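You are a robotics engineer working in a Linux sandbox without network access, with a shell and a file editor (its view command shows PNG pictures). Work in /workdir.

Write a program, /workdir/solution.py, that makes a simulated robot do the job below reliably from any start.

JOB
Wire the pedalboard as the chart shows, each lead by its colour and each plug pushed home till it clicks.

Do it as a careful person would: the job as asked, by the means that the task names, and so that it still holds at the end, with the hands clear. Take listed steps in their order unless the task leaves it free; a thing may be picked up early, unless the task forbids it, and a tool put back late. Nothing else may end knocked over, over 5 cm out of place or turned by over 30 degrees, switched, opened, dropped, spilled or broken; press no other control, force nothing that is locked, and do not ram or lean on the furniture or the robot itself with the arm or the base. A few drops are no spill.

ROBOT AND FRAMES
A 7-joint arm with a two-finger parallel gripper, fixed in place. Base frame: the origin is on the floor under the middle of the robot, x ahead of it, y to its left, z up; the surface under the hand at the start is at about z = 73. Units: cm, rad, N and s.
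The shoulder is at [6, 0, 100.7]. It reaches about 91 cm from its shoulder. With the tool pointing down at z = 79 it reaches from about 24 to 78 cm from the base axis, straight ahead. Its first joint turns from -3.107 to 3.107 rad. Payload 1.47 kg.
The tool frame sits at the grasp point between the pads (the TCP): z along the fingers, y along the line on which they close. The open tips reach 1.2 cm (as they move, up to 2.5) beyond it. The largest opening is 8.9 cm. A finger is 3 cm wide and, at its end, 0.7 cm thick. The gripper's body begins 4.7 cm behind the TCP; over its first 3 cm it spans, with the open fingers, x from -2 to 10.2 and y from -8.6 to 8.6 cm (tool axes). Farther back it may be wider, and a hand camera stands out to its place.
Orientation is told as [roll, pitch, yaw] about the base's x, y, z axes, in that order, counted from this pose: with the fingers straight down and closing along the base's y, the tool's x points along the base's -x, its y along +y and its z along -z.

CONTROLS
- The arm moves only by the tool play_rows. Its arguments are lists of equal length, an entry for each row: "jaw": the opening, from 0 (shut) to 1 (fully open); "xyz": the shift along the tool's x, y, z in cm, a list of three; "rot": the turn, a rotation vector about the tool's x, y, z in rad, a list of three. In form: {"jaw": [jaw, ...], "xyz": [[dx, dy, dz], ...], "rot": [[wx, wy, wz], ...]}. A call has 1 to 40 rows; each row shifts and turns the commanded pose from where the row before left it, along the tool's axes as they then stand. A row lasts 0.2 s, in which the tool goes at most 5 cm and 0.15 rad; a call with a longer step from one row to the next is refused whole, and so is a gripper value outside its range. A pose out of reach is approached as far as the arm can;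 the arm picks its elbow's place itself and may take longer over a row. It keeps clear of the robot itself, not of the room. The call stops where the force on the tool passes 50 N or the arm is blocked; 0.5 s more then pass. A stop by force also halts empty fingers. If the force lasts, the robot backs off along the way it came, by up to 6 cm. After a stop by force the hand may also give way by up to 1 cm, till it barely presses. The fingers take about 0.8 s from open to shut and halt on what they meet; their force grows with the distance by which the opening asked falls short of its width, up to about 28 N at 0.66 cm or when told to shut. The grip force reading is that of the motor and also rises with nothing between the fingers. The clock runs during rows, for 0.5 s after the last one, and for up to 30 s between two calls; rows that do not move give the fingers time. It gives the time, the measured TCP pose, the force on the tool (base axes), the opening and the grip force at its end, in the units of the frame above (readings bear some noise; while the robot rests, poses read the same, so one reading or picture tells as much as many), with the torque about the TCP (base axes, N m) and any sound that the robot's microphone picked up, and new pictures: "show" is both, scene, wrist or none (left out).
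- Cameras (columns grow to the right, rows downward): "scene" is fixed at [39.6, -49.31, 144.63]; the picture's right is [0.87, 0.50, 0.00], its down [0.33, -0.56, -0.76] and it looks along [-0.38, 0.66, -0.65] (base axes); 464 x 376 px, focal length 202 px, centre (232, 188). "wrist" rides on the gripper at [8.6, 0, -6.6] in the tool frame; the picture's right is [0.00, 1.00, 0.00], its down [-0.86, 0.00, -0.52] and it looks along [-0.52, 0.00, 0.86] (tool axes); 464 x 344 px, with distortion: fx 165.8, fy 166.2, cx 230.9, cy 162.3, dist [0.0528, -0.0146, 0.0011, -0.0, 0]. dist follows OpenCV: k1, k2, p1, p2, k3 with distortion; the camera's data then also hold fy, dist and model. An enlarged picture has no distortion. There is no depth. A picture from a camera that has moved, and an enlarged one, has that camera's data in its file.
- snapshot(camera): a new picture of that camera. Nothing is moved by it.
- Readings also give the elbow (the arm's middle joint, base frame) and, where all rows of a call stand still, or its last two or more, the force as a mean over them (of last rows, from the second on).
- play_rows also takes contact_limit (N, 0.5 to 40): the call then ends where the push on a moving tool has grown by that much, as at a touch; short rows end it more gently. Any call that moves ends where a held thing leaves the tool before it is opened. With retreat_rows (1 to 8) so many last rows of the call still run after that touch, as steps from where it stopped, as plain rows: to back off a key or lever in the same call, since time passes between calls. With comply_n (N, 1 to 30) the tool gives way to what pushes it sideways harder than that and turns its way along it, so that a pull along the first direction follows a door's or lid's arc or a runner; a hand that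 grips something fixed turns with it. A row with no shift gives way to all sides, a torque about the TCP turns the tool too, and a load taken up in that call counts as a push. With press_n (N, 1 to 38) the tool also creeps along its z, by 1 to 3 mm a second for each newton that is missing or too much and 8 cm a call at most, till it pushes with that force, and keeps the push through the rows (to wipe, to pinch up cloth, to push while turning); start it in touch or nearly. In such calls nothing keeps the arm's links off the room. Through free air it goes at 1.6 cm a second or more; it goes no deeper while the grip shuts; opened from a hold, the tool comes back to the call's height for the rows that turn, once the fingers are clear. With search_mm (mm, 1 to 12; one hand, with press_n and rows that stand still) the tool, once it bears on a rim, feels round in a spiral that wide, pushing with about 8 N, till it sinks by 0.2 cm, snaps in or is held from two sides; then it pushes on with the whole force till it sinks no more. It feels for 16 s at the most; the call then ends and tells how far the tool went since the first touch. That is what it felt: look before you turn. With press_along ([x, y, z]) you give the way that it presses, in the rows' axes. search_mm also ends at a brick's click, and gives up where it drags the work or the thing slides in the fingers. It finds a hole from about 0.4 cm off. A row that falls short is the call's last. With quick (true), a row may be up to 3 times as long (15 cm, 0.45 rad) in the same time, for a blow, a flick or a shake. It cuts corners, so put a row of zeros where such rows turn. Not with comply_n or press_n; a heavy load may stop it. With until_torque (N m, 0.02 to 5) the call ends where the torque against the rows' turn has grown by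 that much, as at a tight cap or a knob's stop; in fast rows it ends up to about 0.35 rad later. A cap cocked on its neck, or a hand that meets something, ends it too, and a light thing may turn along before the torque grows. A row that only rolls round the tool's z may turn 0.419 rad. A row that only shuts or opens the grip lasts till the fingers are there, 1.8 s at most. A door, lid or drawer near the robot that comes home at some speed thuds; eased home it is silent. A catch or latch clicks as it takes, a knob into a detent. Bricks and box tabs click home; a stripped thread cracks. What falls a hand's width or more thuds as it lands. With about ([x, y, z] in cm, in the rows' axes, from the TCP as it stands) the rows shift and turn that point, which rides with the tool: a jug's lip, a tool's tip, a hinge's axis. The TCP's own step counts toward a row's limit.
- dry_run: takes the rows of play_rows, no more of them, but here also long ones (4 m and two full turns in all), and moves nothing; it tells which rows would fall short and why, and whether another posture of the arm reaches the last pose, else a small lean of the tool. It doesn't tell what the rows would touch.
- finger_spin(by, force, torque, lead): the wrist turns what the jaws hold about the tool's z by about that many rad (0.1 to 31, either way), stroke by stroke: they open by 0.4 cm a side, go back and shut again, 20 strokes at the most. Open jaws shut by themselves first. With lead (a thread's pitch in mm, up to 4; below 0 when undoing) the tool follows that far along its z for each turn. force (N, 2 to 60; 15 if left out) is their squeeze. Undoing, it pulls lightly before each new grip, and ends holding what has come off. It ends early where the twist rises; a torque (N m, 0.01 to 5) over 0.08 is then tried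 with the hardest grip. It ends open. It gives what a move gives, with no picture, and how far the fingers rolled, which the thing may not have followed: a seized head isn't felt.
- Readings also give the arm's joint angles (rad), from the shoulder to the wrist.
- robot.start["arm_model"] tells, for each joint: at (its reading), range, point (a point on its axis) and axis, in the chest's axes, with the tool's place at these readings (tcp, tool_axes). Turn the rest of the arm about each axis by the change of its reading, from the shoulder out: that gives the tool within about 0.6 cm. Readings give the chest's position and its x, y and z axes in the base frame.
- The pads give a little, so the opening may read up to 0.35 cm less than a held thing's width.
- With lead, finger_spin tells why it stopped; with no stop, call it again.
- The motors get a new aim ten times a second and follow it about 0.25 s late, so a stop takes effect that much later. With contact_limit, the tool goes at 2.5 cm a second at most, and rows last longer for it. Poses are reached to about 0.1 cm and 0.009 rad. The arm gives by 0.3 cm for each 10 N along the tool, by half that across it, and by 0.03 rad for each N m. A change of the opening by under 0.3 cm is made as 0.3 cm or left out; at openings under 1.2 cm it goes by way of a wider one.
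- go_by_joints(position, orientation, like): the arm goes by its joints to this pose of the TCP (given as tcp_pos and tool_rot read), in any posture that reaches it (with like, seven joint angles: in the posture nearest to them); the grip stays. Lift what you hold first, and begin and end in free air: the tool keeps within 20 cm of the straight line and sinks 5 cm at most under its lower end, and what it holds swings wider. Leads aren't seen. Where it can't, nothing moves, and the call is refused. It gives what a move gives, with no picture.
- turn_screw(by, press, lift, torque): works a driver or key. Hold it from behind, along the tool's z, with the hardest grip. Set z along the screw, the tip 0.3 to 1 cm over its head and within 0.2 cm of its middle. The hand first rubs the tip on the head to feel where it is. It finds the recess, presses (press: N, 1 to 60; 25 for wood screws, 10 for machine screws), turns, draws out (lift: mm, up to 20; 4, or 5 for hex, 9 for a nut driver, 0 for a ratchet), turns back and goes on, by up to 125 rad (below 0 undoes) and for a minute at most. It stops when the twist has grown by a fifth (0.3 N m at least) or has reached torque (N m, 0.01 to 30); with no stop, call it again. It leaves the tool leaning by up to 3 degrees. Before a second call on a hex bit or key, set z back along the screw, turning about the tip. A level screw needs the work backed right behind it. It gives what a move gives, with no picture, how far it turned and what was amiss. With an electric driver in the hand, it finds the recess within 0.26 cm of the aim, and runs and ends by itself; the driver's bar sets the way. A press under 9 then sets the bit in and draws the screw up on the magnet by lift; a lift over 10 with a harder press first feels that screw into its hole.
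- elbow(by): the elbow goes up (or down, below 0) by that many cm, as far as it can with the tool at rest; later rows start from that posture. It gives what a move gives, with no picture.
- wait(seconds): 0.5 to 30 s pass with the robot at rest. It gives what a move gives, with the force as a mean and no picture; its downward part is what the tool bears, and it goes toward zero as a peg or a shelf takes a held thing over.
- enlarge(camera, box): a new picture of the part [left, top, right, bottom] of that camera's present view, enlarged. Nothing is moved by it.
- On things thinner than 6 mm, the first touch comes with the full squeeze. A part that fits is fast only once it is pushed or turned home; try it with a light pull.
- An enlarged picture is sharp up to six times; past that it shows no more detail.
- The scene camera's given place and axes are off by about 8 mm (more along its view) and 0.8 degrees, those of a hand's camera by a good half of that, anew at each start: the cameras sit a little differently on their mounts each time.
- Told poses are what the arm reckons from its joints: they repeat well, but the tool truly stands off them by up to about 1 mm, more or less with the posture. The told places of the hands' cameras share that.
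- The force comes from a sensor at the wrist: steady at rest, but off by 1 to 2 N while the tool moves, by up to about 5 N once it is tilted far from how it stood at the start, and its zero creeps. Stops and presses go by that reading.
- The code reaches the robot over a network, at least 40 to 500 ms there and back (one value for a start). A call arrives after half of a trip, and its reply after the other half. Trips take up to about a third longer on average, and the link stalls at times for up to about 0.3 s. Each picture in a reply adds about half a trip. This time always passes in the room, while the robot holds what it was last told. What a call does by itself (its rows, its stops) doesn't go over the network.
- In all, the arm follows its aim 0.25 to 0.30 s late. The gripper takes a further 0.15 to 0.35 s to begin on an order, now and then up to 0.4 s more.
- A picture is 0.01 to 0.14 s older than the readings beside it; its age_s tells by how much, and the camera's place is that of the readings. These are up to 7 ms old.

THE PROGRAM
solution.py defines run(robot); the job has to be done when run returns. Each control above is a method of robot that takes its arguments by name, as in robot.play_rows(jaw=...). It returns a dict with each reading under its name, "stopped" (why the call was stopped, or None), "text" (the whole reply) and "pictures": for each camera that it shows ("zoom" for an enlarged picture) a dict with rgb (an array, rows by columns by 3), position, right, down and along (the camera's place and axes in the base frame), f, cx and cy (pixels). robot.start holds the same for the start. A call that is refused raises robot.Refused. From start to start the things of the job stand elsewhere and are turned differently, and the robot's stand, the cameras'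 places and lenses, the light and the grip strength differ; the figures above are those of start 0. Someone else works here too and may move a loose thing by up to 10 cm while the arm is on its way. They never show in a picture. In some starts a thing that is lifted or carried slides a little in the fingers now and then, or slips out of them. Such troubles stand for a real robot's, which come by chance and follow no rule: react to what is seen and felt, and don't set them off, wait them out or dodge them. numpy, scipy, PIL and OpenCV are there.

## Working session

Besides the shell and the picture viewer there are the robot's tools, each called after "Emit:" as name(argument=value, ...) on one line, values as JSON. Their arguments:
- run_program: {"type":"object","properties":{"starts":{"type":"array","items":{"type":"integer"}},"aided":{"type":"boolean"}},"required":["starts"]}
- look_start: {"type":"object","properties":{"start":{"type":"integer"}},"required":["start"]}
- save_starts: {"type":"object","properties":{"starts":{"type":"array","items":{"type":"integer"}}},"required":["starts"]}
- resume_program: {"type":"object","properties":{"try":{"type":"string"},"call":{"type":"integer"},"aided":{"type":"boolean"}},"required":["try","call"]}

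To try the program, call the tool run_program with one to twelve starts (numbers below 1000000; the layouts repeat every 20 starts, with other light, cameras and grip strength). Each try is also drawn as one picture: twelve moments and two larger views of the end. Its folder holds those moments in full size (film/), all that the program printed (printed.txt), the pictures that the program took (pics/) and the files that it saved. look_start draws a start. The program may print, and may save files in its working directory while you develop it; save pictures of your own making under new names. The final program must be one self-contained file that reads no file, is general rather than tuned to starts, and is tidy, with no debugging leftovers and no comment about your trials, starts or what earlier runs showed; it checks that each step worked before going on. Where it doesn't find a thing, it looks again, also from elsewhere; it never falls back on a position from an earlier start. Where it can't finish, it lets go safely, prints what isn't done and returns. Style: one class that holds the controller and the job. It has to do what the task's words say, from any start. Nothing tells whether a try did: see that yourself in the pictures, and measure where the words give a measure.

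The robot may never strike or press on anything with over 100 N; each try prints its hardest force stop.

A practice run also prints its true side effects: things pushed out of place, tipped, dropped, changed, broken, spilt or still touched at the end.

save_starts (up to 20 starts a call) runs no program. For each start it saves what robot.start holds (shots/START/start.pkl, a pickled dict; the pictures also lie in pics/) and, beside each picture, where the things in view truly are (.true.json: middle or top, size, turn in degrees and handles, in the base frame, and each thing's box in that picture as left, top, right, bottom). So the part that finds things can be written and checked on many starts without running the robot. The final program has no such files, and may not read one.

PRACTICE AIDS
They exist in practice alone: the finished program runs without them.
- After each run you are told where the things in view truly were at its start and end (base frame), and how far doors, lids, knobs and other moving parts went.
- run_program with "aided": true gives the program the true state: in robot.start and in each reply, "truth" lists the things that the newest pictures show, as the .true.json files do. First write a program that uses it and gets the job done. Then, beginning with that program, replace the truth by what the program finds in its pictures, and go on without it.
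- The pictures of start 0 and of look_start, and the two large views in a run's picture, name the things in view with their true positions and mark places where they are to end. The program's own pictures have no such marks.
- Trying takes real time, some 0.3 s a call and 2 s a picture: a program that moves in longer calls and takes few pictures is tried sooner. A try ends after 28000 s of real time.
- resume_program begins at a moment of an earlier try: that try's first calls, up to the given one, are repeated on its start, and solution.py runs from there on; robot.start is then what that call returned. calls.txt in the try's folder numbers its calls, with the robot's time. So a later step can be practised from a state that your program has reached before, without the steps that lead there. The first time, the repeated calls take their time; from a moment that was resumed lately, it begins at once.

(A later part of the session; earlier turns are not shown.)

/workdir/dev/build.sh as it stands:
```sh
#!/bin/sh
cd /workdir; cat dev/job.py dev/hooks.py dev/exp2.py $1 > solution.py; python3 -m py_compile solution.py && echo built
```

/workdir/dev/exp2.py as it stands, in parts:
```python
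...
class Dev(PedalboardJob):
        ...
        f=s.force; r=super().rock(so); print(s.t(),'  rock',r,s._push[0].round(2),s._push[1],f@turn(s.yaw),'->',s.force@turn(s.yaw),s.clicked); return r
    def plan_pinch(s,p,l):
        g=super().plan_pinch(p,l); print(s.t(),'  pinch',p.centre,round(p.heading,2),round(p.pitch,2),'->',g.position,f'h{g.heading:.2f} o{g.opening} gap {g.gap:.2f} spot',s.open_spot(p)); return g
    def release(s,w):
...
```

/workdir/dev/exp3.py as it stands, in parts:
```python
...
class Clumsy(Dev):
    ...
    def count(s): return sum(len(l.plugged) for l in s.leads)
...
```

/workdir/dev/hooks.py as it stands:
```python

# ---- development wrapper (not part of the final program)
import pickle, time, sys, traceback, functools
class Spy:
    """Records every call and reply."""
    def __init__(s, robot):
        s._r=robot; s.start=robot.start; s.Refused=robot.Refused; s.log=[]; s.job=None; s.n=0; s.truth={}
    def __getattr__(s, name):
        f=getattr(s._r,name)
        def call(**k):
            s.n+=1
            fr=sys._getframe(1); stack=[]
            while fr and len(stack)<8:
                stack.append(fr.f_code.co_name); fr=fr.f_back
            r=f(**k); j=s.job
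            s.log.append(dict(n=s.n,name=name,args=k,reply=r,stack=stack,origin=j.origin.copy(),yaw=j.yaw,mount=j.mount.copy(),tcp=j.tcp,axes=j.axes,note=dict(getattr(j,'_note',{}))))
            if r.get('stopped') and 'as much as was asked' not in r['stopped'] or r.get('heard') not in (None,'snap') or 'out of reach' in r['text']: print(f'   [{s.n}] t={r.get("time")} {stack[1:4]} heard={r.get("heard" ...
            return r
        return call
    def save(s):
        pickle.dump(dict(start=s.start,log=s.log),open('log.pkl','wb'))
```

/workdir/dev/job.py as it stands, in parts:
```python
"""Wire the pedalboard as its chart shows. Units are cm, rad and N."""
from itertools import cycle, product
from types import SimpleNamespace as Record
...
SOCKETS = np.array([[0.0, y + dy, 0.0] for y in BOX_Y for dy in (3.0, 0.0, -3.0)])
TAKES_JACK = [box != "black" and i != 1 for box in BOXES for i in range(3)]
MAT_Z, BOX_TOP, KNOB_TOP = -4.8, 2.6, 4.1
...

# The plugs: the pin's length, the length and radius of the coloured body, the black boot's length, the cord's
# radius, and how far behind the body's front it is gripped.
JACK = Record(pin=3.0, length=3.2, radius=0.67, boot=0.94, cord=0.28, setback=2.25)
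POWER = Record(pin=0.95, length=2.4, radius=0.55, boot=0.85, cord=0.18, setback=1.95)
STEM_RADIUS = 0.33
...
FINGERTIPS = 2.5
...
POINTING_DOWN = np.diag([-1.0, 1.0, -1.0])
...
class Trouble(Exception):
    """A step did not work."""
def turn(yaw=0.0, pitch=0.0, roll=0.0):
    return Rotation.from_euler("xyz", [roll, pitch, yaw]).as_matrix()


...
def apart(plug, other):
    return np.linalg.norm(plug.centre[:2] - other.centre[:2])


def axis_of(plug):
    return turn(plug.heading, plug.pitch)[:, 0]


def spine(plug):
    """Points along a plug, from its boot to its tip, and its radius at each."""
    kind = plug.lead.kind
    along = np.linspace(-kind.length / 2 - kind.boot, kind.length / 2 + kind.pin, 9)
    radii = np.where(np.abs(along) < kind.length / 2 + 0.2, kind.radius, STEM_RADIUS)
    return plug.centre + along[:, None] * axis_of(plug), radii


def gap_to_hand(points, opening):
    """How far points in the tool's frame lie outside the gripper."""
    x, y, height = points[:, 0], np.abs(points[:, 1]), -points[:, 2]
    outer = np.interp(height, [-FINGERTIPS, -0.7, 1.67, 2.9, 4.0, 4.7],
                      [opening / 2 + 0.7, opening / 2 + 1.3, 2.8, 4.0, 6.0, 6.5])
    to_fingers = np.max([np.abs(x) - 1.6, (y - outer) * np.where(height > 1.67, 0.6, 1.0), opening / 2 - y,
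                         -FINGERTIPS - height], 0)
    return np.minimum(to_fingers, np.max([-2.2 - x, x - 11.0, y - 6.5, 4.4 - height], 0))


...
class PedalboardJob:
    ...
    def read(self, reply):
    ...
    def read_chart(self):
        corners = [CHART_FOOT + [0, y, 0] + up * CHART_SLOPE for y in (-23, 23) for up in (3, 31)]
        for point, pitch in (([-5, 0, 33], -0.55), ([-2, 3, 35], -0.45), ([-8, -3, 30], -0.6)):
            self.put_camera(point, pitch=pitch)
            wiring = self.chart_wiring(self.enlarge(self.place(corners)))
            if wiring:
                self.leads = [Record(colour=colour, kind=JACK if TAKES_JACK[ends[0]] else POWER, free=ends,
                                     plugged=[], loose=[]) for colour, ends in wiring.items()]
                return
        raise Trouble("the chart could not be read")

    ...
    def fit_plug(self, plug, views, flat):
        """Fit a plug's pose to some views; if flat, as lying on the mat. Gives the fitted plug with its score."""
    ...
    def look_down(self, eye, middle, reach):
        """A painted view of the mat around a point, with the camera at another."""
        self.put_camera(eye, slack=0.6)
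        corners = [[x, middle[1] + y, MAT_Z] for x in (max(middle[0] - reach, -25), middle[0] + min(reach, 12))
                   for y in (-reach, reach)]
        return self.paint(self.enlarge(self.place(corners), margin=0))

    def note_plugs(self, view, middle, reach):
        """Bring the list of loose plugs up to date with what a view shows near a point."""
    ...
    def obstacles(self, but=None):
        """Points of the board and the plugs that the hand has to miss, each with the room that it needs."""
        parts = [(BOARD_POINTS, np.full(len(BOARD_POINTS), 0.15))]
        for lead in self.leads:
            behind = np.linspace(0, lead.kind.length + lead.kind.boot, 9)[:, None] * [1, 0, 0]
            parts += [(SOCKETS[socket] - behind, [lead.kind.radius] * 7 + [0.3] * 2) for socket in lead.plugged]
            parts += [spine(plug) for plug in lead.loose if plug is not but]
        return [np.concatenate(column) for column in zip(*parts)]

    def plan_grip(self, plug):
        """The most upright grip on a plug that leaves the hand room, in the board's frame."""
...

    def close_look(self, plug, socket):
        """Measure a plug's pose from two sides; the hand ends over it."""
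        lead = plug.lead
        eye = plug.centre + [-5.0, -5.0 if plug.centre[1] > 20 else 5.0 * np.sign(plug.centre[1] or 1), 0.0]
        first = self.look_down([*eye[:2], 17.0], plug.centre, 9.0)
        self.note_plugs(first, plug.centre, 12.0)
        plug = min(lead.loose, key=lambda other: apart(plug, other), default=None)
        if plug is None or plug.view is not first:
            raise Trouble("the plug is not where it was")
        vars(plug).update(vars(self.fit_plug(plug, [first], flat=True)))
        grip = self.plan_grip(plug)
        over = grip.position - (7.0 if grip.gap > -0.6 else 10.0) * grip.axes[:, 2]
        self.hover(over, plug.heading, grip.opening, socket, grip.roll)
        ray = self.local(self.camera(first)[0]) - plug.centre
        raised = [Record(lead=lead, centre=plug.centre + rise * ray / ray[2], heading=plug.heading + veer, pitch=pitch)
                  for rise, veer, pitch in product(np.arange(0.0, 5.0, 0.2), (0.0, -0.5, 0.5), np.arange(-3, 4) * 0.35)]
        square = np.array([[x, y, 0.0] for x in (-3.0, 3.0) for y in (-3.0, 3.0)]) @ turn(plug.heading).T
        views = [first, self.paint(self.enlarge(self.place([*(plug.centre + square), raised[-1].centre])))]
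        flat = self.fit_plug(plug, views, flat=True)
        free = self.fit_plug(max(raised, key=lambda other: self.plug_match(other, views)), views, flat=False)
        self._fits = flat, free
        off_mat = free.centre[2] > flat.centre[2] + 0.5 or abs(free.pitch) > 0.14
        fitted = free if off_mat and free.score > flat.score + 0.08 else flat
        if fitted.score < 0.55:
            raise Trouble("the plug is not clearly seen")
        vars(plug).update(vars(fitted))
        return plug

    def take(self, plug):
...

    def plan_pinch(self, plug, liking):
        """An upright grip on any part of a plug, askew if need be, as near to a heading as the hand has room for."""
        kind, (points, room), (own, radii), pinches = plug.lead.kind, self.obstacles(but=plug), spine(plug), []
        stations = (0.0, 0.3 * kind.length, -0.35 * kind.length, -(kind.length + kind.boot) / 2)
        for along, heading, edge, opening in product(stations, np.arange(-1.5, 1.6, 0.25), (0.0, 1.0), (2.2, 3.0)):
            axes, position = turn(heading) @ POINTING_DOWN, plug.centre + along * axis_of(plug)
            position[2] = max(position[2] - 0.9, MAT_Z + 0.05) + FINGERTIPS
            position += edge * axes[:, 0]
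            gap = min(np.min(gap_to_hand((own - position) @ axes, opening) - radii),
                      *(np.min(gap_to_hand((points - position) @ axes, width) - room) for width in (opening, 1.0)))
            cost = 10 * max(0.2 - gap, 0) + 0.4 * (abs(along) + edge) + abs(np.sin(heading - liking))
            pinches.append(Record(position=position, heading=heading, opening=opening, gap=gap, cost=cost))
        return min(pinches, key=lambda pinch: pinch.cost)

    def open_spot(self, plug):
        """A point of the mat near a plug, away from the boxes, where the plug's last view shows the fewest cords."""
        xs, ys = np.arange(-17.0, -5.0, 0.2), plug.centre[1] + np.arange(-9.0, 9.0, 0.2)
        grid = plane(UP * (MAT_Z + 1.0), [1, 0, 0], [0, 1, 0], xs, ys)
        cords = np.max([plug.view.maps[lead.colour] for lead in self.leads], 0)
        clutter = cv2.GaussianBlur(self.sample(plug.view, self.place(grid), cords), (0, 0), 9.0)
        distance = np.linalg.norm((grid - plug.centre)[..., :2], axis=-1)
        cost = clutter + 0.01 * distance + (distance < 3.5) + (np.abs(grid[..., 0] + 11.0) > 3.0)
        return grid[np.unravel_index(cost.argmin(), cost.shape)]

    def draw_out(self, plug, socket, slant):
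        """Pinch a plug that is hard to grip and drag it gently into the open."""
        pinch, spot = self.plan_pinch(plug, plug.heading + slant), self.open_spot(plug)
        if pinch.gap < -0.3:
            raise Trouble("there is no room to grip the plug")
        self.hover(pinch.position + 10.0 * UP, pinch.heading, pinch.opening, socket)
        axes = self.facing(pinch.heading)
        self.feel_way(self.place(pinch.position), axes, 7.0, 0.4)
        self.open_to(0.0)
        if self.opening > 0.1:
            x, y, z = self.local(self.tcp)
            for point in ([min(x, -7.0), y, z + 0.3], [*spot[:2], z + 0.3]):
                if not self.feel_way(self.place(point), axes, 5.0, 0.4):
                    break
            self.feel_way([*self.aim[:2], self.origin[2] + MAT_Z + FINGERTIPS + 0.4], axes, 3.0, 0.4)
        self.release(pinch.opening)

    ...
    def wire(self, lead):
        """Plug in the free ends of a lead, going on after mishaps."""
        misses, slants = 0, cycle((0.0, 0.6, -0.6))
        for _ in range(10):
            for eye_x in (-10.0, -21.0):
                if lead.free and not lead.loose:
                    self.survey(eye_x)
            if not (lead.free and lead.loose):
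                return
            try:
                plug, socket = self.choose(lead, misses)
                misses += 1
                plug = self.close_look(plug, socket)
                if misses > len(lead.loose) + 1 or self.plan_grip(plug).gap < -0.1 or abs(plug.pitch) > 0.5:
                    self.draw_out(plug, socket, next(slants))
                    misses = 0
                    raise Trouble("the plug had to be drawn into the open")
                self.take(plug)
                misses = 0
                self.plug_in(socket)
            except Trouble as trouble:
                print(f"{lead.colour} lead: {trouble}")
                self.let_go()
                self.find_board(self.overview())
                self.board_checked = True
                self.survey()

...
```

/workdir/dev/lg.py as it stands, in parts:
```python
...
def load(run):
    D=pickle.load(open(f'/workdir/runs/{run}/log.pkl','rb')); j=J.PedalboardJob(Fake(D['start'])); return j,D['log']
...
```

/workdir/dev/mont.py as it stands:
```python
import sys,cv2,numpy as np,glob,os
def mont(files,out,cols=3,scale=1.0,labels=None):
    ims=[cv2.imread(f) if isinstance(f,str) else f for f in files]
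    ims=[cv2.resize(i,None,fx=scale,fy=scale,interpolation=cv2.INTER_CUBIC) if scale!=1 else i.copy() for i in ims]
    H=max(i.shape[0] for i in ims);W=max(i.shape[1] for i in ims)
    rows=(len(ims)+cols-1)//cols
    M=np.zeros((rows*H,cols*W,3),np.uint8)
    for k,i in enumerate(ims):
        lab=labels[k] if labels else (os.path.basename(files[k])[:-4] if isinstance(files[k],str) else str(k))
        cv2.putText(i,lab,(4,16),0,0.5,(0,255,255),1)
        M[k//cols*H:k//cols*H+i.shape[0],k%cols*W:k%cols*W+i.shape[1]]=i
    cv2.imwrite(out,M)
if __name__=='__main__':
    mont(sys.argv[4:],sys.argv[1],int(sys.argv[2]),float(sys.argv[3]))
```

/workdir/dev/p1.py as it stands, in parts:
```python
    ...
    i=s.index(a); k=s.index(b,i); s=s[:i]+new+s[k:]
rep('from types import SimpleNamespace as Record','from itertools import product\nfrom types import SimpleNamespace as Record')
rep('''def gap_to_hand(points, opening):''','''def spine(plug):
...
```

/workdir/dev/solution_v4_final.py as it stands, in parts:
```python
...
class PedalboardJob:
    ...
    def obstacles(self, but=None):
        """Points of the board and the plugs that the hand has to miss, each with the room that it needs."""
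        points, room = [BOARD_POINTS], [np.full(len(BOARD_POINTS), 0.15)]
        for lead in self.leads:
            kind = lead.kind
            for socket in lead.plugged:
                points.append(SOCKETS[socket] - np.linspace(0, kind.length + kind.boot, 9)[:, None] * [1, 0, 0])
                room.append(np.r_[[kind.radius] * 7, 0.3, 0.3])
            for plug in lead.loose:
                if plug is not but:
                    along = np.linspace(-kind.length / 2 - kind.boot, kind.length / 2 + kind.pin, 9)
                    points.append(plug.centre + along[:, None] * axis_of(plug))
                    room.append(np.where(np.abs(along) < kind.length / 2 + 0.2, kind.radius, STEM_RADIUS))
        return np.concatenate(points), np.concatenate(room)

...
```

```bash
cd /workdir/dev; cp job.py job_v6.py; cat > p2.py <<'EOF'
s=open('job.py').read()
def rep(a,b):
    global s
    assert s.count(a)==1,(s.count(a),a)
    s=s.replace(a,b)
def between(a,b,new):
    global s
    i=s.index(a); k=s.index(b,i); s=s[:i]+new+s[k:]
rep('''    outer = np.interp(height, [-FINGERTIPS, -0.7, 1.67, 2.9, 4.0, 4.7],
                      [opening / 2 + 0.7, opening / 2 + 1.3, 2.8, 4.0, 6.0, 6.5])
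''','''    outer = opening / 2 + np.interp(height, [-FINGERTIPS, -0.7, 1.67, 2.9, 4.0, 4.7], [0.7, 1.3, 1.75, 2.95, 5.0, 5.5])
''')
rep('''# The plugs: the pin's length, the length and radius of the coloured body, the black boot's length, the cord's
# radius, and how far behind the body's front it is gripped.
JACK = Record(pin=3.0, length=3.2, radius=0.67, boot=0.94, cord=0.28, setback=2.25)
POWER = Record(pin=0.95, length=2.4, radius=0.55, boot=0.85, cord=0.18, setback=1.95)''','''# The plugs: the pin's length, the length and radius of the coloured body, the black boot's length, the cord's
# radius, how far the cord runs on stiffly behind the boot, and how far behind its front the body is gripped.
JACK = Record(pin=3.0, length=3.2, radius=0.67, boot=0.94, cord=0.28, stiff=3.0, setback=2.25)
POWER = Record(pin=0.95, length=2.4, radius=0.55, boot=0.85, cord=0.18, stiff=0.6, setback=1.95)''')
rep('''            behind = np.linspace(0, lead.kind.length + lead.kind.boot, 9)[:, None] * [1, 0, 0]
            parts += [(SOCKETS[socket] - behind, [lead.kind.radius] * 7 + [0.3] * 2) for socket in lead.plugged]
''','''            kind = lead.kind
            behind = np.arange(0.2, kind.length + kind.boot + kind.stiff, 0.4)
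            radii = np.where(behind < kind.length - 0.3, kind.radius, STEM_RADIUS)
            parts += [(SOCKETS[socket] - behind[:, None] * [1, 0, 0], radii) for socket in lead.plugged]
''')
rep('''    def close_look(self, plug, socket):
        """Measure a plug's pose from two sides; the hand ends over it."""
        lead = plug.lead
        eye = plug.centre + [-5.0, -5.0 if plug.centre[1] > 20 else 5.0 * np.sign(plug.centre[1] or 1), 0.0]
        first = self.look_down([*eye[:2], 17.0], plug.centre, 9.0)
        self.note_plugs(first, plug.centre, 12.0)
        plug = min(lead.loose, key=lambda other: apart(plug, other), default=None)
        if plug is None or plug.view is not first:
            raise Trouble("the plug is not where it was")
        vars(plug).update(vars(self.fit_plug(plug, [first], flat=True)))
''','''    def find_again(self, plug):
        """Look for a plug near where it was last seen, from one side after another."""
        lead, side = plug.lead, -1.0 if plug.centre[1] > 20 else np.sign(plug.centre[1] or 1)
        for x, y in ((-5.0, 5.0), (-5.0, -5.0), (-8.0, 0.0), (0.0, 4.0)):
            view = self.look_down([plug.centre[0] + x, plug.centre[1] + side * y, 17.0], plug.centre, 9.0)
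            self.note_plugs(view, plug.centre, 12.0)
            seen = [other for other in lead.loose if other.view is view]
            if seen:
                return min(seen, key=lambda other: apart(plug, other))
        raise Trouble("the plug is not where it was")

    def close_look(self, plug, socket):
        """Measure a plug's pose from its last view and from straight above, where the hand ends."""
        lead, first = plug.lead, plug.view
        vars(plug).update(vars(self.fit_plug(plug, [first], flat=True)))
''')
rep('''        fitted = free if off_mat and free.score > flat.score + 0.08 else flat
        if fitted.score < 0.55:
            raise Trouble("the plug is not clearly seen")
        vars(plug).update(vars(fitted))
        return plug
''','''        vars(plug).update(vars(free if off_mat and free.score > flat.score + 0.08 else flat))
        if plug.score < 0.4:
            raise Trouble("the plug is not clearly seen")
''')
between('    def plan_pinch(','    def open_spot(','''    def plan_pinch(self, plug):
        """An upright grip on any part of a plug, askew if need be, that leaves the hand room and is not yet tried."""
        kind, (points, room), (own, radii), pinches = plug.lead.kind, self.obstacles(but=plug), spine(plug), []
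        rear = -kind.length / 2
        stations = [(along, 2 * kind.radius) for along in (0.0, -0.6 * rear, 0.7 * rear)]
        stations += [(rear - along, 2 * kind.cord) for along in np.arange(0.5, kind.boot + kind.stiff + 0.5, 1.2)]
        for (along, width), heading, edge, aside, opening in product(
                stations, np.arange(-1.5, 1.6, 0.25), (0.0, 1.1), (0.0, -0.5, 0.5, -1.0, 1.0), (2.2, 3.0, 3.8)):
            axes = turn(heading) @ POINTING_DOWN
            position = plug.centre + along * axis_of(plug) + axes @ [edge, aside, 0.0]
            position[2] = max(position[2] - 0.9, MAT_Z + 0.05) + FINGERTIPS
            if opening - width - 2 * abs(aside) < 0.6:
                continue
            gap = min(np.min(gap_to_hand((own - position) @ axes, opening) - radii),
                      np.min(gap_to_hand((points - position) @ axes, opening) - room),
                      np.min(gap_to_hand((points - position) @ axes, width) - room) + 0.25)
            tried = sum(np.linalg.norm(position - other.position) + abs(heading - other.heading) < 1.2
                        for other in plug.lead.pinches)
            cost = (10 * max(0.25 - gap, 0) + 1.5 * tried + abs(np.sin(heading - plug.heading)) - width
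                    + 0.2 * (abs(along) + edge + abs(aside)))
            pinches.append(Record(position=position, heading=heading, opening=opening, gap=gap, cost=cost))
        return min(pinches, key=lambda pinch: pinch.cost)

''')
rep('''    def draw_out(self, plug, socket, slant):''','''    def draw_out(self, plug, socket):''')
rep('''self.plan_pinch(plug, plug.heading + slant), self.open_spot(plug)
        if pinch.gap < -0.3:
            raise Trouble("there is no room to grip the plug")
''','''self.plan_pinch(plug), self.open_spot(plug)
        plug.lead.pinches.append(pinch)
        if pinch.gap < -0.5:
            raise Trouble("there is no room to grip the plug")
''')
rep('plugged=[], loose=[])','plugged=[], loose=[], pinches=[])')
rep('misses, slants = 0, cycle((0.0, 0.6, -0.6))','misses = 0')
rep('''                plug = self.close_look(plug, socket)
                if misses > len(lead.loose) + 1 or self.plan_grip(plug).gap < -0.1 or abs(plug.pitch) > 0.5:
                    self.draw_out(plug, socket, next(slants))
                    misses = 0
''','''                plug = self.find_again(plug)
                self.close_look(plug, socket)
                awkward = plug.score < 0.55 or abs(plug.pitch) > 0.5 or self.plan_grip(plug).gap < -0.1
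                if awkward or misses > len(lead.loose):
                    misses = 0
                    self.draw_out(plug, socket)
''')
rep('from itertools import cycle, product','from itertools import product')
open('job.py','w').write(s)
e=open('exp2.py').read()
e=e.replace("def plan_pinch(s,p,l):\n        g=super().plan_pinch(p,l)","def plan_pinch(s,p):\n        g=super().plan_pinch(p)")
open('exp2.py','w').write(e)
EOF
python3 p2.py; awk 'length>120' job.py; cat > t27.py <<'EOF'
from lg import *
import time
np.set_printoptions(precision=2,suppress=True,linewidth=200)
j,L=load('018_start3'); R=J.Record
def case(kind,seated,c,h,p):
    j.leads=[R(kind=J.JACK,plugged=[s for s in seated if J.TAKES_JACK[s]],loose=[]),R(kind=J.POWER,plugged=[s for s in seated if not J.TAKES_JACK[s]],loose=[])]
    pl=R(lead=R(kind=kind,pinches=[]),centre=np.array(c),heading=h,pitch=p)
    print('grip gap',round(j.plan_grip(pl).gap,2))
    for k in range(3):
        t=time.time(); g=j.plan_pinch(pl); pl.lead.pinches.append(g); print('  ',g.position,round(g.heading,2),g.opening,round(g.gap,2),round(g.cost,2),round(time.time()-t,2))
case(J.JACK,[4,7,2],[-3.96,11.97,-4.13],.55,0)
case(J.POWER,[4,7,2,6,8,9,10],[-3.14,-8.72,-4.12],.42,.19)
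case(J.POWER,[4,7,2,6,8,9,10],[-4.02,-9.83,-3.29],.28,.62)
case(J.POWER,[4],[-3.2,4.2,-3.4],.57,.6)
case(J.JACK,[4,7,2],[-4.86,18.8,-4.13],.35,0)
case(J.JACK,[4,7,2,6,9],[-5.6,-19.3,-4.13],-.43,0)
EOF
python3 t27.py
```

```text
grip gap -0.48
   [-7.8   9.62 -2.25] 0.5 2.2 0.34 0.39 0.25
   [-8.82  8.99 -2.25] 0.5 2.2 1.01 0.63 0.27
   [-9.55  8.02 -2.25] 0.5 2.2 1.81 0.95 0.27
grip gap -0.66
   [-5.76 -8.4  -2.2 ] 0.0 3.0 -0.0 3.31 0.26
   [-5.76 -8.4  -2.2 ] 0.0 3.0 -0.0 4.81 0.21
   [-4.24 -8.72 -2.25] 0.0 2.2 -0.33 5.3 0.21
grip gap -1.81
   [-4.68 -9.02 -1.2 ] 0.0 3.8 -0.25 4.53 0.21
   [ -6.29 -10.48  -0.  ] 1.5 3.8 -0.12 4.85 0.22
   [ -6.29 -10.48  -0.  ] -1.5 3.8 -0.17 5.4 0.21
grip gap -1.82
   [-5.35  2.92 -0.84] 0.5 2.2 0.45 0.27 0.2
   [-5.23  4.18 -1.33] 0.5 3.8 0.17 0.37 0.21
   [-5.94  1.94 -0.16] 0.5 3.0 0.51 0.61 0.21
grip gap 0.72
   [-4.86 18.8  -2.25] 0.25 2.2 0.27 -1.24 0.25
   [-5.83 18.27 -2.25] 0.5 3.0 0.33 -0.97 0.27
   [-3.96 19.13 -2.25] 0.0 3.8 0.34 -0.81 0.28
grip gap 0.97
   [ -5.6  -19.3   -2.25] -0.5 2.2 0.26 -1.27 0.26
   [ -4.73 -19.7   -2.25] -0.25 3.0 0.36 -0.97 0.27
   [ -6.81 -19.21  -2.25] -0.5 3.0 0.26 -0.95 0.27
```

```bash
cd /workdir/dev; sed -i 's/if awkward or misses > len(lead.loose):/if awkward or misses > len(lead.loose) + 1:/' job.py; ./build.sh dev/exp3.py
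```

```text
built
```

Emit:
run_program(starts=[0,3,5,11,8,10], aided=true)

```text
start 0: the program ran to its end; ended at 2519 s after 1365 calls; force stops 0; side effects: none; picture: runs/019_start0/film.png
truly, at the start (base frame, cm): red patch lead middle [20.8, 53.2, 74.3]; red jack plug middle [27.6, 43.8, 74.7], turned 125.0 degrees; red jack plug middle [30.3, 46.4, 74.7], turned 134.0 degrees; blue patch lead middle [62.3, 12.0, 74.3]; blue jack plug middle [53.8, 17.7, 74.7], turned 134.0 degrees; blue jack plug middle [56.5, 20.4, 74.7], turned 153.0 degrees; yellow power lead middle [13.5, 49.1, 74.2]; yellow power plug middle [18.7, 41.3, 74.5], turned 143.0 degrees; yellow power plug middle [21.3, 44.0, 74.5], turned 139.0 degrees; white power lead middle [37.5, 25.3, 74.2]; white power plug middle [29.5, 30.6, 74.5], turned 132.0 degrees; white power plug middle [32.2, 33.3, 74.5], turned 132.0 degrees; purple power lead middle [57.8, 5.2, 74.2]
truly, at the end (base frame, cm): red patch lead middle [38.2, 36.0, 77.8]; red jack plug middle [48.2, 35.8, 78.8], turned 134.0 degrees; red jack plug middle [37.2, 46.2, 78.8], turned 135.0 degrees; blue patch lead middle [47.0, 24.1, 77.2]; blue jack plug middle [55.7, 28.3, 78.8], turned -81.0 degrees; blue jack plug middle [52.5, 31.5, 78.8], turned -45.0 degrees; yellow power lead middle [34.1, 35.6, 77.1]; yellow power plug middle [33.7, 44.0, 74.5], turned 166.0 degrees; yellow power plug middle [40.2, 42.8, 78.8], turned 136.0 degrees; white power lead middle [46.0, 33.9, 76.8]; white power plug middle [42.4, 40.6, 78.8], turned -112.0 degrees; white power plug middle [49.9, 33.2, 78.8], turned 135.0 degrees; purple power lead middle [45.1, 26.3, 77.0]; purple power plug middle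 [57.4, 25.7, 78.8], turned -149.0 degrees; purple power plug middle [44.5, 38.5, 78.8], turned -45.0 degrees; pedalboard middle [51.6, 42.4, 78.4], turned -45.0 degrees
Not done: the yellow lead is not in socket 2 from the left. ['white lead: the plug slipped out of the finge', 'white lead: PRETENDED slide', 'red lead: the plug slipped out of the fingers', 'red lead: the plug had to be drawn into the o', 'red lead: the plug had to be drawn into the o', 'red lead: the plug had to be drawn into the o', 'red lead: the plug had to be drawn into the o', 'red lead: the plug had to be drawn into the o'] retries 0 rocks 1 regrips 0

start 3: the program ran to its end; ended at 1049 s after 586 calls; force stops 0; side effects: none; picture: runs/019_start3/film.png
truly, at the start (base frame, cm): red patch lead middle [8.1, 66.3, 74.3]; red jack plug middle [15.0, 56.8, 74.7], turned 125.0 degrees; red jack plug middle [17.6, 59.5, 74.7], turned 134.0 degrees; blue patch lead middle [49.8, 25.2, 74.3]; blue jack plug middle [41.3, 30.8, 74.7], turned 134.0 degrees; blue jack plug middle [44.0, 33.5, 74.7], turned 153.0 degrees; yellow power lead middle [0.9, 62.2, 74.2]; yellow power plug middle [6.1, 54.4, 74.5], turned 143.0 degrees; yellow power plug middle [8.7, 57.1, 74.5], turned 139.0 degrees; white power lead middle [24.9, 38.4, 74.2]; white power plug middle [16.9, 43.7, 74.5], turned 132.0 degrees; white power plug middle [19.6, 46.4, 74.5], turned 132.0 degrees; purple power lead middle [45.2, 18.4, 74.2]; purple power plug middle [36.1, 24.7, 74.5], turned 130.0 degrees; purple power plug middle [38.8, 27.4, 74.5], turned 139.0 degrees; pedalboard middle [39.0, 55.5, 78.4], turned -45.0 degrees
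truly, at the end (base frame, cm): red patch lead middle [29.2, 49.8, 78.5]; red jack plug middle [35.6, 48.9, 78.8], turned 135.0 degrees; red jack plug middle [24.8, 59.5, 78.8], turned 131.0 degrees; blue patch lead middle [34.4, 37.5, 76.9]; blue jack plug middle [43.2, 41.4, 78.8], turned -103.0 degrees; blue jack plug middle [39.9, 44.6, 78.8], turned -45.0 degrees; yellow power lead middle [20.8, 51.9, 78.6]; yellow power plug middle [22.3, 61.2, 78.8], turned 96.0 degrees; yellow power plug middle [27.7, 55.9, 78.8], turned 136.0 degrees; white power lead middle [30.8, 44.7, 76.6]; white power plug middle [29.8, 53.7, 78.7], turned -63.0 degrees; white power plug middle [37.3, 46.3, 78.8], turned -44.0 degrees; purple power lead middle [33.6, 39.7, 78.0]; purple power plug middle [32.0, 51.6, 78.8], turned 136.0 degrees; purple power plug middle [44.7, 38.7, 78.8], turned -59.0 degrees; pedalboard middle [39.0, 55.5, 78.4], turned -45.0 degrees
Done: all plugs have clicked home. ['red lead: the plug slipped out of the fingers', 'red lead: the plug had to be drawn into the o', 'blue lead: the plug slipped out of the finger', 'purple lead: the plug slipped out of the fing', 'purple lead: the plug had to be drawn into th', 'purple lead: the plug had to be drawn into th', 'yellow lead: PRETENDED slide'] retries 0 rocks 0 regrips 0

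start 5: the program ran to its end; ended at 3009 s after 1630 calls; force stops 2, the hardest at 50 N; side effects: none; picture: runs/019_start5/film.png
truly, at the start (base frame, cm): red patch lead middle [10.3, 64.4, 74.3]; red jack plug middle [17.1, 54.9, 74.7], turned 125.0 degrees; red jack plug middle [19.8, 57.6, 74.7], turned 134.0 degrees; blue patch lead middle [51.7, 23.0, 74.3]; blue jack plug middle [43.2, 28.7, 74.7], turned 134.0 degrees; blue jack plug middle [45.9, 31.4, 74.7], turned 152.0 degrees; yellow power lead middle [3.0, 60.3, 74.2]; yellow power plug middle [8.2, 52.5, 74.5], turned 143.0 degrees; yellow power plug middle [10.9, 55.2, 74.5], turned 138.0 degrees; white power lead middle [26.9, 36.4, 74.2]; white power plug middle [18.9, 41.7, 74.5], turned 131.0 degrees; white power plug middle [21.6, 44.4, 74.5], turned 131.0 degrees; purple power lead middle [47.1, 16.3, 74.2]; purple power plug middle [40.7, 25.3, 74.5], turned 138.0 degrees
truly, at the end (base frame, cm): red patch lead middle [26.9, 46.1, 75.8]; red jack plug middle [27.0, 57.7, 78.8], turned 122.0 degrees; red jack plug middle [37.8, 46.9, 78.8], turned -44.0 degrees; blue patch lead middle [37.1, 34.7, 78.4]; blue jack plug middle [45.2, 39.3, 78.8], turned 171.0 degrees; blue jack plug middle [42.0, 42.6, 78.8], turned 135.0 degrees; yellow power lead middle [21.0, 51.6, 76.8]; yellow power plug middle [24.5, 59.4, 78.8], turned 42.0 degrees; yellow power plug middle [29.7, 53.9, 78.8], turned -46.0 degrees; white power lead middle [27.5, 42.7, 76.0]; white power plug middle [39.3, 44.2, 78.8], turned -45.0 degrees; white power plug middle [23.1, 46.0, 74.5], turned 169.0 degrees; purple power lead middle [39.5, 23.6, 71.0]; purple power plug middle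 [47.0, 36.8, 78.8], turned -179.0 degrees; pedalboard middle [41.2, 53.6, 78.4], turned -45.0 degrees; grey job board middle [41.2, 53.6, 73.5], turned -45.0 degrees
Not done: the purple lead is not in socket 6 from the left. ['white lead: the plug slipped out of the finge', 'white lead: the plug had to be drawn into the', 'white lead: the plug had to be drawn into the', 'white lead: something is in the way of the fi', 'white lead: the fingers did not close on the ', 'white lead: the plug had to be drawn into the', 'white lead: the plug did not find its socket', 'white lead: the plug had to be drawn into the'] retries 9 rocks 8 regrips 0

start 11: the program ran to its end; ended at 1057 s after 577 calls; force stops 0; side effects: none; picture: runs/019_start11/film.png
truly, at the start (base frame, cm): red patch lead middle [19.9, 61.6, 74.3]; red jack plug middle [26.7, 52.1, 74.7], turned 118.0 degrees; red jack plug middle [29.3, 54.8, 74.7], turned 134.0 degrees; blue patch lead middle [61.3, 20.2, 74.3]; blue jack plug middle [52.8, 25.9, 74.7], turned 127.0 degrees; blue jack plug middle [55.5, 28.6, 74.7], turned 169.0 degrees; yellow power lead middle [12.6, 57.5, 74.2]; yellow power plug middle [17.7, 49.7, 74.5], turned 140.0 degrees; yellow power plug middle [20.4, 52.4, 74.5], turned 141.0 degrees; white power lead middle [36.5, 33.7, 74.2]; white power plug middle [28.5, 38.9, 74.5], turned 129.0 degrees; white power plug middle [31.2, 41.6, 74.5], turned 134.0 degrees; purple power lead middle [56.7, 13.5, 74.2]
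truly, at the end (base frame, cm): red patch lead middle [34.7, 41.7, 76.6]; red jack plug middle [47.3, 44.1, 78.8], turned 132.0 degrees; red jack plug middle [36.6, 54.8, 78.8], turned 53.0 degrees; blue patch lead middle [46.0, 32.5, 77.2]; blue jack plug middle [54.8, 36.6, 78.8], turned -138.0 degrees; blue jack plug middle [51.6, 39.8, 78.8], turned -45.0 degrees; yellow power lead middle [32.0, 47.4, 77.2]; yellow power plug middle [39.4, 51.1, 78.7], turned 131.0 degrees; yellow power plug middle [34.0, 56.4, 78.8], turned -150.0 degrees; white power lead middle [43.7, 41.0, 77.5]; white power plug middle [41.5, 48.9, 78.8], turned -97.0 degrees; white power plug middle [49.0, 41.5, 78.8], turned -45.0 degrees; purple power lead middle [43.8, 35.2, 77.7]; purple power plug middle [56.5, 34.0, 78.8], turned -45.0 degrees; purple power plug middle [43.6, 46.9, 78.8], turned -45.0 degrees; pedalboard middle [50.7, 50.7, 78.4], turned -45.0 degrees
Done: all plugs have clicked home. ['red lead: the plug slipped out of the fingers', 'red lead: the plug had to be drawn into the o', 'red lead: the plug had to be drawn into the o', 'blue lead: the plug slipped out of the finger', 'purple lead: PRETENDED slide', 'yellow lead: the plug slipped out of the fing', 'yellow lead: something is in the way of the f'] retries 1 rocks 2 regrips 0

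start 8: the program ran to its end; ended at 1495 s after 716 calls; force stops 0; side effects: none; picture: runs/019_start8/film.png
truly, at the start (base frame, cm): red patch lead middle [47.6, 39.5, 74.3]; red jack plug middle [45.7, 28.0, 74.7], turned 73.0 degrees; red jack plug middle [49.5, 28.0, 74.7], turned 89.0 degrees; blue patch lead middle [47.6, -19.0, 74.3]; blue jack plug middle [45.7, -9.0, 74.7], turned 82.0 degrees; blue jack plug middle [49.5, -9.0, 74.7], turned 124.0 degrees; yellow power lead middle [39.6, 41.8, 74.2]; yellow power plug middle [37.7, 32.6, 74.5], turned 95.0 degrees; yellow power plug middle [41.5, 32.6, 74.5], turned 96.0 degrees; white power lead middle [39.6, 8.0, 74.2]; white power plug middle [37.7, 17.4, 74.5], turned 84.0 degrees; white power plug middle [41.5, 17.4, 74.5], turned 89.0 degrees; purple power lead middle [39.6, -20.5, 74.2]; purple power plug middle [37.7, -9.6, 74.5], turned 90.0 degrees; purple power plug middle [41.5, -9.6, 74.5], turned 90.0 degrees; pedalboard middle [61.6, 10.0, 78.4], turned -90.0 degrees
truly, at the end (base frame, cm): red patch lead middle [43.9, 15.3, 76.8]; red jack plug middle [54.6, 7.7, 78.8], turned 89.0 degrees; red jack plug middle [54.6, 22.9, 78.8], turned -84.0 degrees; blue patch lead middle [45.4, 0.5, 77.4]; blue jack plug middle [54.6, -2.8, 78.8], turned 150.0 degrees; blue jack plug middle [54.6, 1.7, 78.8], turned -90.0 degrees; yellow power lead middle [45.9, 21.4, 78.9]; yellow power plug middle [54.0, 25.9, 78.8], turned -4.0 degrees; yellow power plug middle [54.0, 18.3, 78.8], turned 91.0 degrees; white power lead middle [48.8, 9.5, 77.3]; white power plug middle [54.0, 15.4, 78.8], turned -96.0 degrees; white power plug middle [54.0, 4.7, 78.8],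 turned -90.0 degrees; purple power lead middle [45.6, 3.3, 77.3]; purple power plug middle [54.0, -5.9, 78.8], turned 160.0 degrees; purple power plug middle [54.0, 12.3, 78.8], turned -97.0 degrees; pedalboard middle [61.7, 10.0, 78.4], turned -90.0 degrees
Done: all plugs have clicked home. ['white lead: the plug slipped out of the finge', 'white lead: the plug had to be drawn into the', 'white lead: the plug had to be drawn into the', 'white lead: the plug had to be drawn into the', 'white lead: the plug had to be drawn into the', 'white lead: the plug had to be drawn into the', 'white lead: the plug had to be drawn into the', 'red lead: the plug is not where it was'] retries 0 rocks 0 regrips 0

start 10: the program ran to its end; ended at 1192 s after 610 calls; force stops 0; side effects: none; picture: runs/019_start10/film.png
truly, at the start (base frame, cm): red patch lead middle [12.8, 54.5, 74.3]; red jack plug middle [19.6, 45.0, 74.7], turned 118.0 degrees; red jack plug middle [22.3, 47.7, 74.7], turned 134.0 degrees; blue patch lead middle [54.2, 13.2, 74.3]; blue jack plug middle [45.8, 18.9, 74.7], turned 127.0 degrees; blue jack plug middle [48.4, 21.6, 74.7], turned 169.0 degrees; yellow power lead middle [5.5, 50.4, 74.2]; yellow power plug middle [10.7, 42.7, 74.5], turned 140.0 degrees; yellow power plug middle [13.3, 45.3, 74.5], turned 141.0 degrees; white power lead middle [29.4, 26.6, 74.2]; white power plug middle [21.4, 31.9, 74.5], turned 129.0 degrees; white power plug middle [24.1, 34.6, 74.5], turned 134.0 degrees; purple power lead middle [49.6, 6.4, 74.2]
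truly, at the end (base frame, cm): red patch lead middle [34.9, 37.8, 78.8]; red jack plug middle [40.2, 36.9, 78.8], turned 128.0 degrees; red jack plug middle [29.6, 47.8, 78.8], turned 127.0 degrees; blue patch lead middle [39.3, 25.0, 77.1]; blue jack plug middle [47.8, 29.5, 78.8], turned -156.0 degrees; blue jack plug middle [44.6, 32.8, 78.8], turned -45.0 degrees; yellow power lead middle [24.1, 40.8, 77.5]; yellow power plug middle [27.0, 49.5, 78.8], turned 128.0 degrees; yellow power plug middle [32.4, 44.1, 78.8], turned -46.0 degrees; white power lead middle [34.8, 33.0, 77.1]; white power plug middle [34.5, 42.0, 78.7], turned -124.0 degrees; white power plug middle [42.0, 34.5, 78.8], turned -41.0 degrees; purple power lead middle [37.0, 27.5, 77.8]; purple power plug middle [49.5, 27.0, 78.8], turned 146.0 degrees; purple power plug middle [36.6, 39.9, 78.8], turned -44.0 degrees; pedalboard middle [43.7, 43.7, 78.4], turned -45.0 degrees
Done: all plugs have clicked home. ['white lead: PRETENDED slide', 'red lead: the plug slipped out of the fingers', 'red lead: the plug had to be drawn into the o', 'red lead: the plug had to be drawn into the o', 'blue lead: the plug slipped out of the finger', 'blue lead: the plug slipped out of the finger'] retries 1 rocks 6 regrips 3
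```

```bash
cd /workdir; grep -n -B5 -A3 'stopped=stopped' runs/019_start5/dev.txt | cut -c1-200 | head -40; echo; grep -vE 'refound|survey|ring |seats|carry' runs/019_start5/dev.txt | grep -E 'DROP|white|pinch|dragged|put back|False' | cut -c1-150 | head -44
```

```text
30-[193 t=424]   take roll 0.0 gap 2.08 open 1.88 [ 0.07 -0.03  0.94] j7 2.73 q [ 1.   0.4 -0.1]
31-white lead: something is in the way of the fingers
32-[205 t=446] refound [ 0.   -0.01  0.02] -0.0001 calls 5
33-[213 t=466] survey y[-13.5  22.6]h-1.6 y[-17.2  22.6]h-1.6 r[-9.3 19. ]h-1.6 r[-5.5 19.1]h-1.6 w[-8. -6.]h-0.2 p[-13.5 -19.7]h1.6 p[-17.3 -19.6]h1.6 b[ -5.5 -20.1]h1.6 b[ -9.3 -20.1]h1.6
34-[218 t=480] fit white [-8.18 -5.92] h-0.25 s0.67 | dz0.34 p-0.13 s0.77 err [-0.17 -0.05  0.01] 3
35:   [224] t=490.4 ['go', 'open_to', 'take'] heard=None stopped=stopped in row 1: the force on the tool passed its limit at 50 N (the readings are from after the stop); the c
36-[224 t=490]   take roll 0.0 gap 4.11 open 0.32 [ 0.15 -0.06  0.86] j7 -2.564 q [0.6 0.4 0.4]
37-white lead: the fingers did not close on the plug
38-[235 t=507] refound [-0.02 -0.01 -0.01] -0.0002 calls 5
--
43-white lead: the plug had to be drawn into the open
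44-[267 t=574] refound [ 0.01 -0.   -0.  ] 0.0004 calls 5
45-[275 t=594] survey y[-13.5  22.6]h-1.6 y[-17.2  22.7]h-1.6 r[-5.5 19.1]h-1.6 r[-9.3 19.1]h-1.6 w[ -8.2 -11.3]h-0.2 p[-17.2 -19.6]h1.6 p[-13.5 -19.7]h1.6 b[ -5.4 -20.1]h1.6 b[ -9.3 -20.2]h1.6
46-[280 t=609] fit white [ -8.2  -11.15] h-0.11 s0.85 | dz-0.06 p-0.03 s0.85 err [-0.06 -0.06  0.1 ] 0
47-[283 t=615]   take roll 0.0 gap 2.08 open 1.04 [0.14 0.22 0.17] j7 -2.831 q [0.5 0.4 0.3]
48:   [289] t=625.3 ['go', 'feel_way', 'move_held'] heard=None stopped=stopped in row 1: the held thing left the tool; the commanded pose is now the measured one
49-[290 t=627]   carry 7 roll 0.0 dry 1 open 1.04 q [ 0.5  0.4 -2.8]
50-[291 t=627]   slide 0.10 up 2.5 aside 0.12 truth err [-0.2  -0.04  0.06] 1
51-[291 t=627]   ring 0.81 [0.02 0.03 0.  ]
52:   [300] t=637.4 ['go', 'push_home', 'push_home'] heard=None stopped=stopped in row 1: the held thing left the tool; the commanded pose is now the measured one
53-[303 t=641]   push 7 False 0.0 0.79 [-0.05  0.07 -0.39] [-15.91  -0.8    1.5 ] max 17.0
54-[305 t=642]   slide -0.03 up 2.9 aside 0.24 truth err [ 0.06 -0.07 -0.13] 8
55-[305 t=642]   ring 0.77 [0.05 0.01 0.  ]
--
183-white lead: something is in the way of the fingers
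184-[996 t=1935] refound [0.01 0.   0.02] 0.0004 calls 5
185-[1003 t=1947] survey w[-9.8  9.8]h0.5 p[ -1.7 -15. ]h3.0
186-[1008 t=1958] fit white [-9.51  9.69] h0.53 s0.64 | dz0.24 p0.06 s0.69 err [-0.09 -0.13  0.1 ] 0
187-[1008 t=1958]   pinch [-9.51  9.69 -4.25] 0.53 0.0 -> [-9.51  9.69 -2.25] h0.50 o2.2 gap 0.52 spot [-10.8   16.89  -3.8 ]
188:   [1014] t=1972.1 ['go', 'open_to', 'draw_out'] heard=None stopped=stopped in row 1: the force on the tool passed its limit at 50 N (the readings are from after the stop); the c
189-[1019 t=1979]   dragged to [-9.31 11.79 -1.11] open 0.55
190-white lead: the plug had to be drawn into the open
191-[1031 t=1996] refound [-0.02 -0.03 -0.  ] -0.0004 calls 5
--
267-white lead: something is in the way of the fingers
268-[1473 t=2751] refound [-0.01  0.03  0.02] -0.0004 calls 5
269-[1481 t=2766] survey w[-14.1   2.9]h0.0
270-[1486 t=2775] fit white [-14.22   2.94] h0.04 s0.79 | dz0.08 p-0.00 s0.80 err [-0.01 -0.12 -0.01] 0
271-[1492 t=2790]   take roll 0.0 gap 5.04 open 1.07 [0.05 0.06 0.33] j7 -2.606 q [0.6 0.3 0.5]
272:   [1499] t=2802.3 ['go', 'feel_way', 'move_held'] heard=None stopped=stopped in row 6: the held thing left the tool; the commanded pose is now the measured one

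[41 t=79] fit white [-17.25   7.3 ] h1.57 s0.91 | dz0.01 p-0.01 s0.92 err [-0.02 -0.08  0.1 ] 0
[68 t=132] fit white [-12.31   8.22] h2.23 s0.91 | dz-0.01 p-0.05 s0.92 err [-0.08 -0.06  0.1 ] 0
[78 t=153]   DROP white 1 [-4.33 -5.54  3.95] 0.0
white lead: the plug slipped out of the fingers
[107 t=218] fit white [-3.14  3.64] h0.45 s0.39 | dz1.22 p-0.97 s0.51 err [0.36 0.22 0.28] -49
[107 t=218]   pinch [-3.52  3.8  -3.03] 0.91 -0.97 -> [-5.56  3.38 -2.25] h0.50 o3.8 gap 0.30 spot [-8.   7.  -3.8]
[114 t=234]   dragged to [-7.85  6.92 -1.88] open 1.07
white lead: the plug had to be drawn into the open
[152 t=332] fit white [-5.99  6.53] h1.52 s0.26 | dz1.33 p1.04 s0.52 err [ 0.08  0.13 -0.11] -73
[152 t=332]   pinch [-6.29  6.19 -2.92] 1.06 1.04 -> [-7.09  5.44 -1.32] h0.75 o2.2 gap 0.38 spot [-8.    9.79 -3.8 ]
[162 t=351]   dragged to [-6.82  6.9  -1.28] open 1.13
white lead: the plug had to be drawn into the open
[188 t=416] fit white [-7.49 -5.48] h0.51 s0.72 | dz0.03 p-0.12 s0.76 err [ 0.02  0.09 -0.21] 10
white lead: something is in the way of the fingers
[218 t=480] fit white [-8.18 -5.92] h-0.25 s0.67 | dz0.34 p-0.13 s0.77 err [-0.17 -0.05  0.01] 3
white lead: the fingers did not close on the plug
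[248 t=540] fit white [-8.12 -5.69] h-0.35 s0.71 | dz0.04 p-0.05 s0.72 err [-0.13 -0.11  0.1 ] 0
[248 t=540]   pinch [-8.12 -5.69 -4.25] -0.35 0.0 -> [-8.12 -5.69 -2.25] h-0.25 o2.2 gap 0.44 spot [ -8.   -10.49  -3.8 ]
[256 t=558]   dragged to [ -8.12 -10.46  -1.96] open 1.16
white lead: the plug had to be drawn into the open
[280 t=609] fit white [ -8.2  -11.15] h-0.11 s0.85 | dz-0.06 p-0.03 s0.85 err [-0.06 -0.06  0.1 ] 0
[303 t=641]   push 7 False 0.0 0.79 [-0.05  0.07 -0.39] [-15.91  -0.8    1.5 ] max 17.0
[311 t=652]   rock True 0.09 [-0.7   0.04 -0.17] [-18.31  -1.23   4.6 ] -> [-15.7   -0.73   2.2 ] False
[313 t=656]   rock True 0.29 [-0.63  0.05 -0.38] [-19.3   -1.37   3.5 ] -> [-18.67  -1.44   1.9 ] False
[315 t=661]   rock True 0.49 [-0.53  0.08 -0.54] [-20.29  -1.94   2.9 ] -> [-14.78  -1.08  -3.6 ] False
[317 t=665]   rock True 0.69 [-0.38  0.07 -0.75] [-19.09  -1.58  -3.  ] -> [-18.31  -1.51  -2.9 ] False
[319 t=670]   rock True 0.89 [-0.14  0.1  -0.8 ] [-18.88  -1.37  -3.4 ] -> [-17.68  -0.45  -3.2 ] False
[321 t=673]   push 7 False 0.22 0.89 [-0.14  0.1  -0.8 ] [-18.88  -1.09  -3.2 ] max 20.6
[332 t=686]   push 7 False -0.22 1.51 [ 1.01  0.06 -0.22] [-12.16  -0.44   1.8 ] max 11.9
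[343 t=699]   push 7 False 0.45 1.36 [ 0.88 -0.03 -0.36] [-12.09  -1.22   1.  ] max 13.0
white lead: the plug did not find its socket
[344 t=700]   put back
[383 t=781] fit white [-5.7  0.9] h-2.50 s0.83 | dz0.02 p-0.02 s0.85 err [-0.05 -0.15 -0.01] 0
[383 t=781]   pinch [-5.7   0.9  -4.25] -2.5 0.0 -> [-5.7   0.9  -2.25] h0.50 o2.2 gap 0.38 spot [-9.   4.3 -3.8]
[391 t=801]   dragged to [-8.95  4.3  -1.96] open 1.07
white lead: the plug had to be drawn into the open
[416 t=863] fit white [-8.58  4.14] h-2.94 s0.90 | dz0.11 p-0.00 s0.92 err [-0.15 -0.12 -0.01] 0
[416 t=863]   pinch [-8.58  4.14 -4.25] -2.94 0.0 -> [-8.58  4.14 -2.25] h0.25 o2.2 gap 0.49 spot [-8.6  -0.26 -3.8 ]
[424 t=883]   dragged to [-8.63 -0.27 -1.96] open 1.13
white lead: the plug had to be drawn into the open
[550 t=1114]   DROP blue 1 [ -9.3  -14.51   4.97] -0.25
[586 t=1184]   put back
[632 t=1275]   rock True -0.59 [-1.33 -0.    0.  ] [-18.59  -2.8    8.9 ] -> [-12.51  -1.93   6.1 ] False
[761 t=1527]   DROP yellow 1 [-10.43  15.75   5.19] 0.68
```

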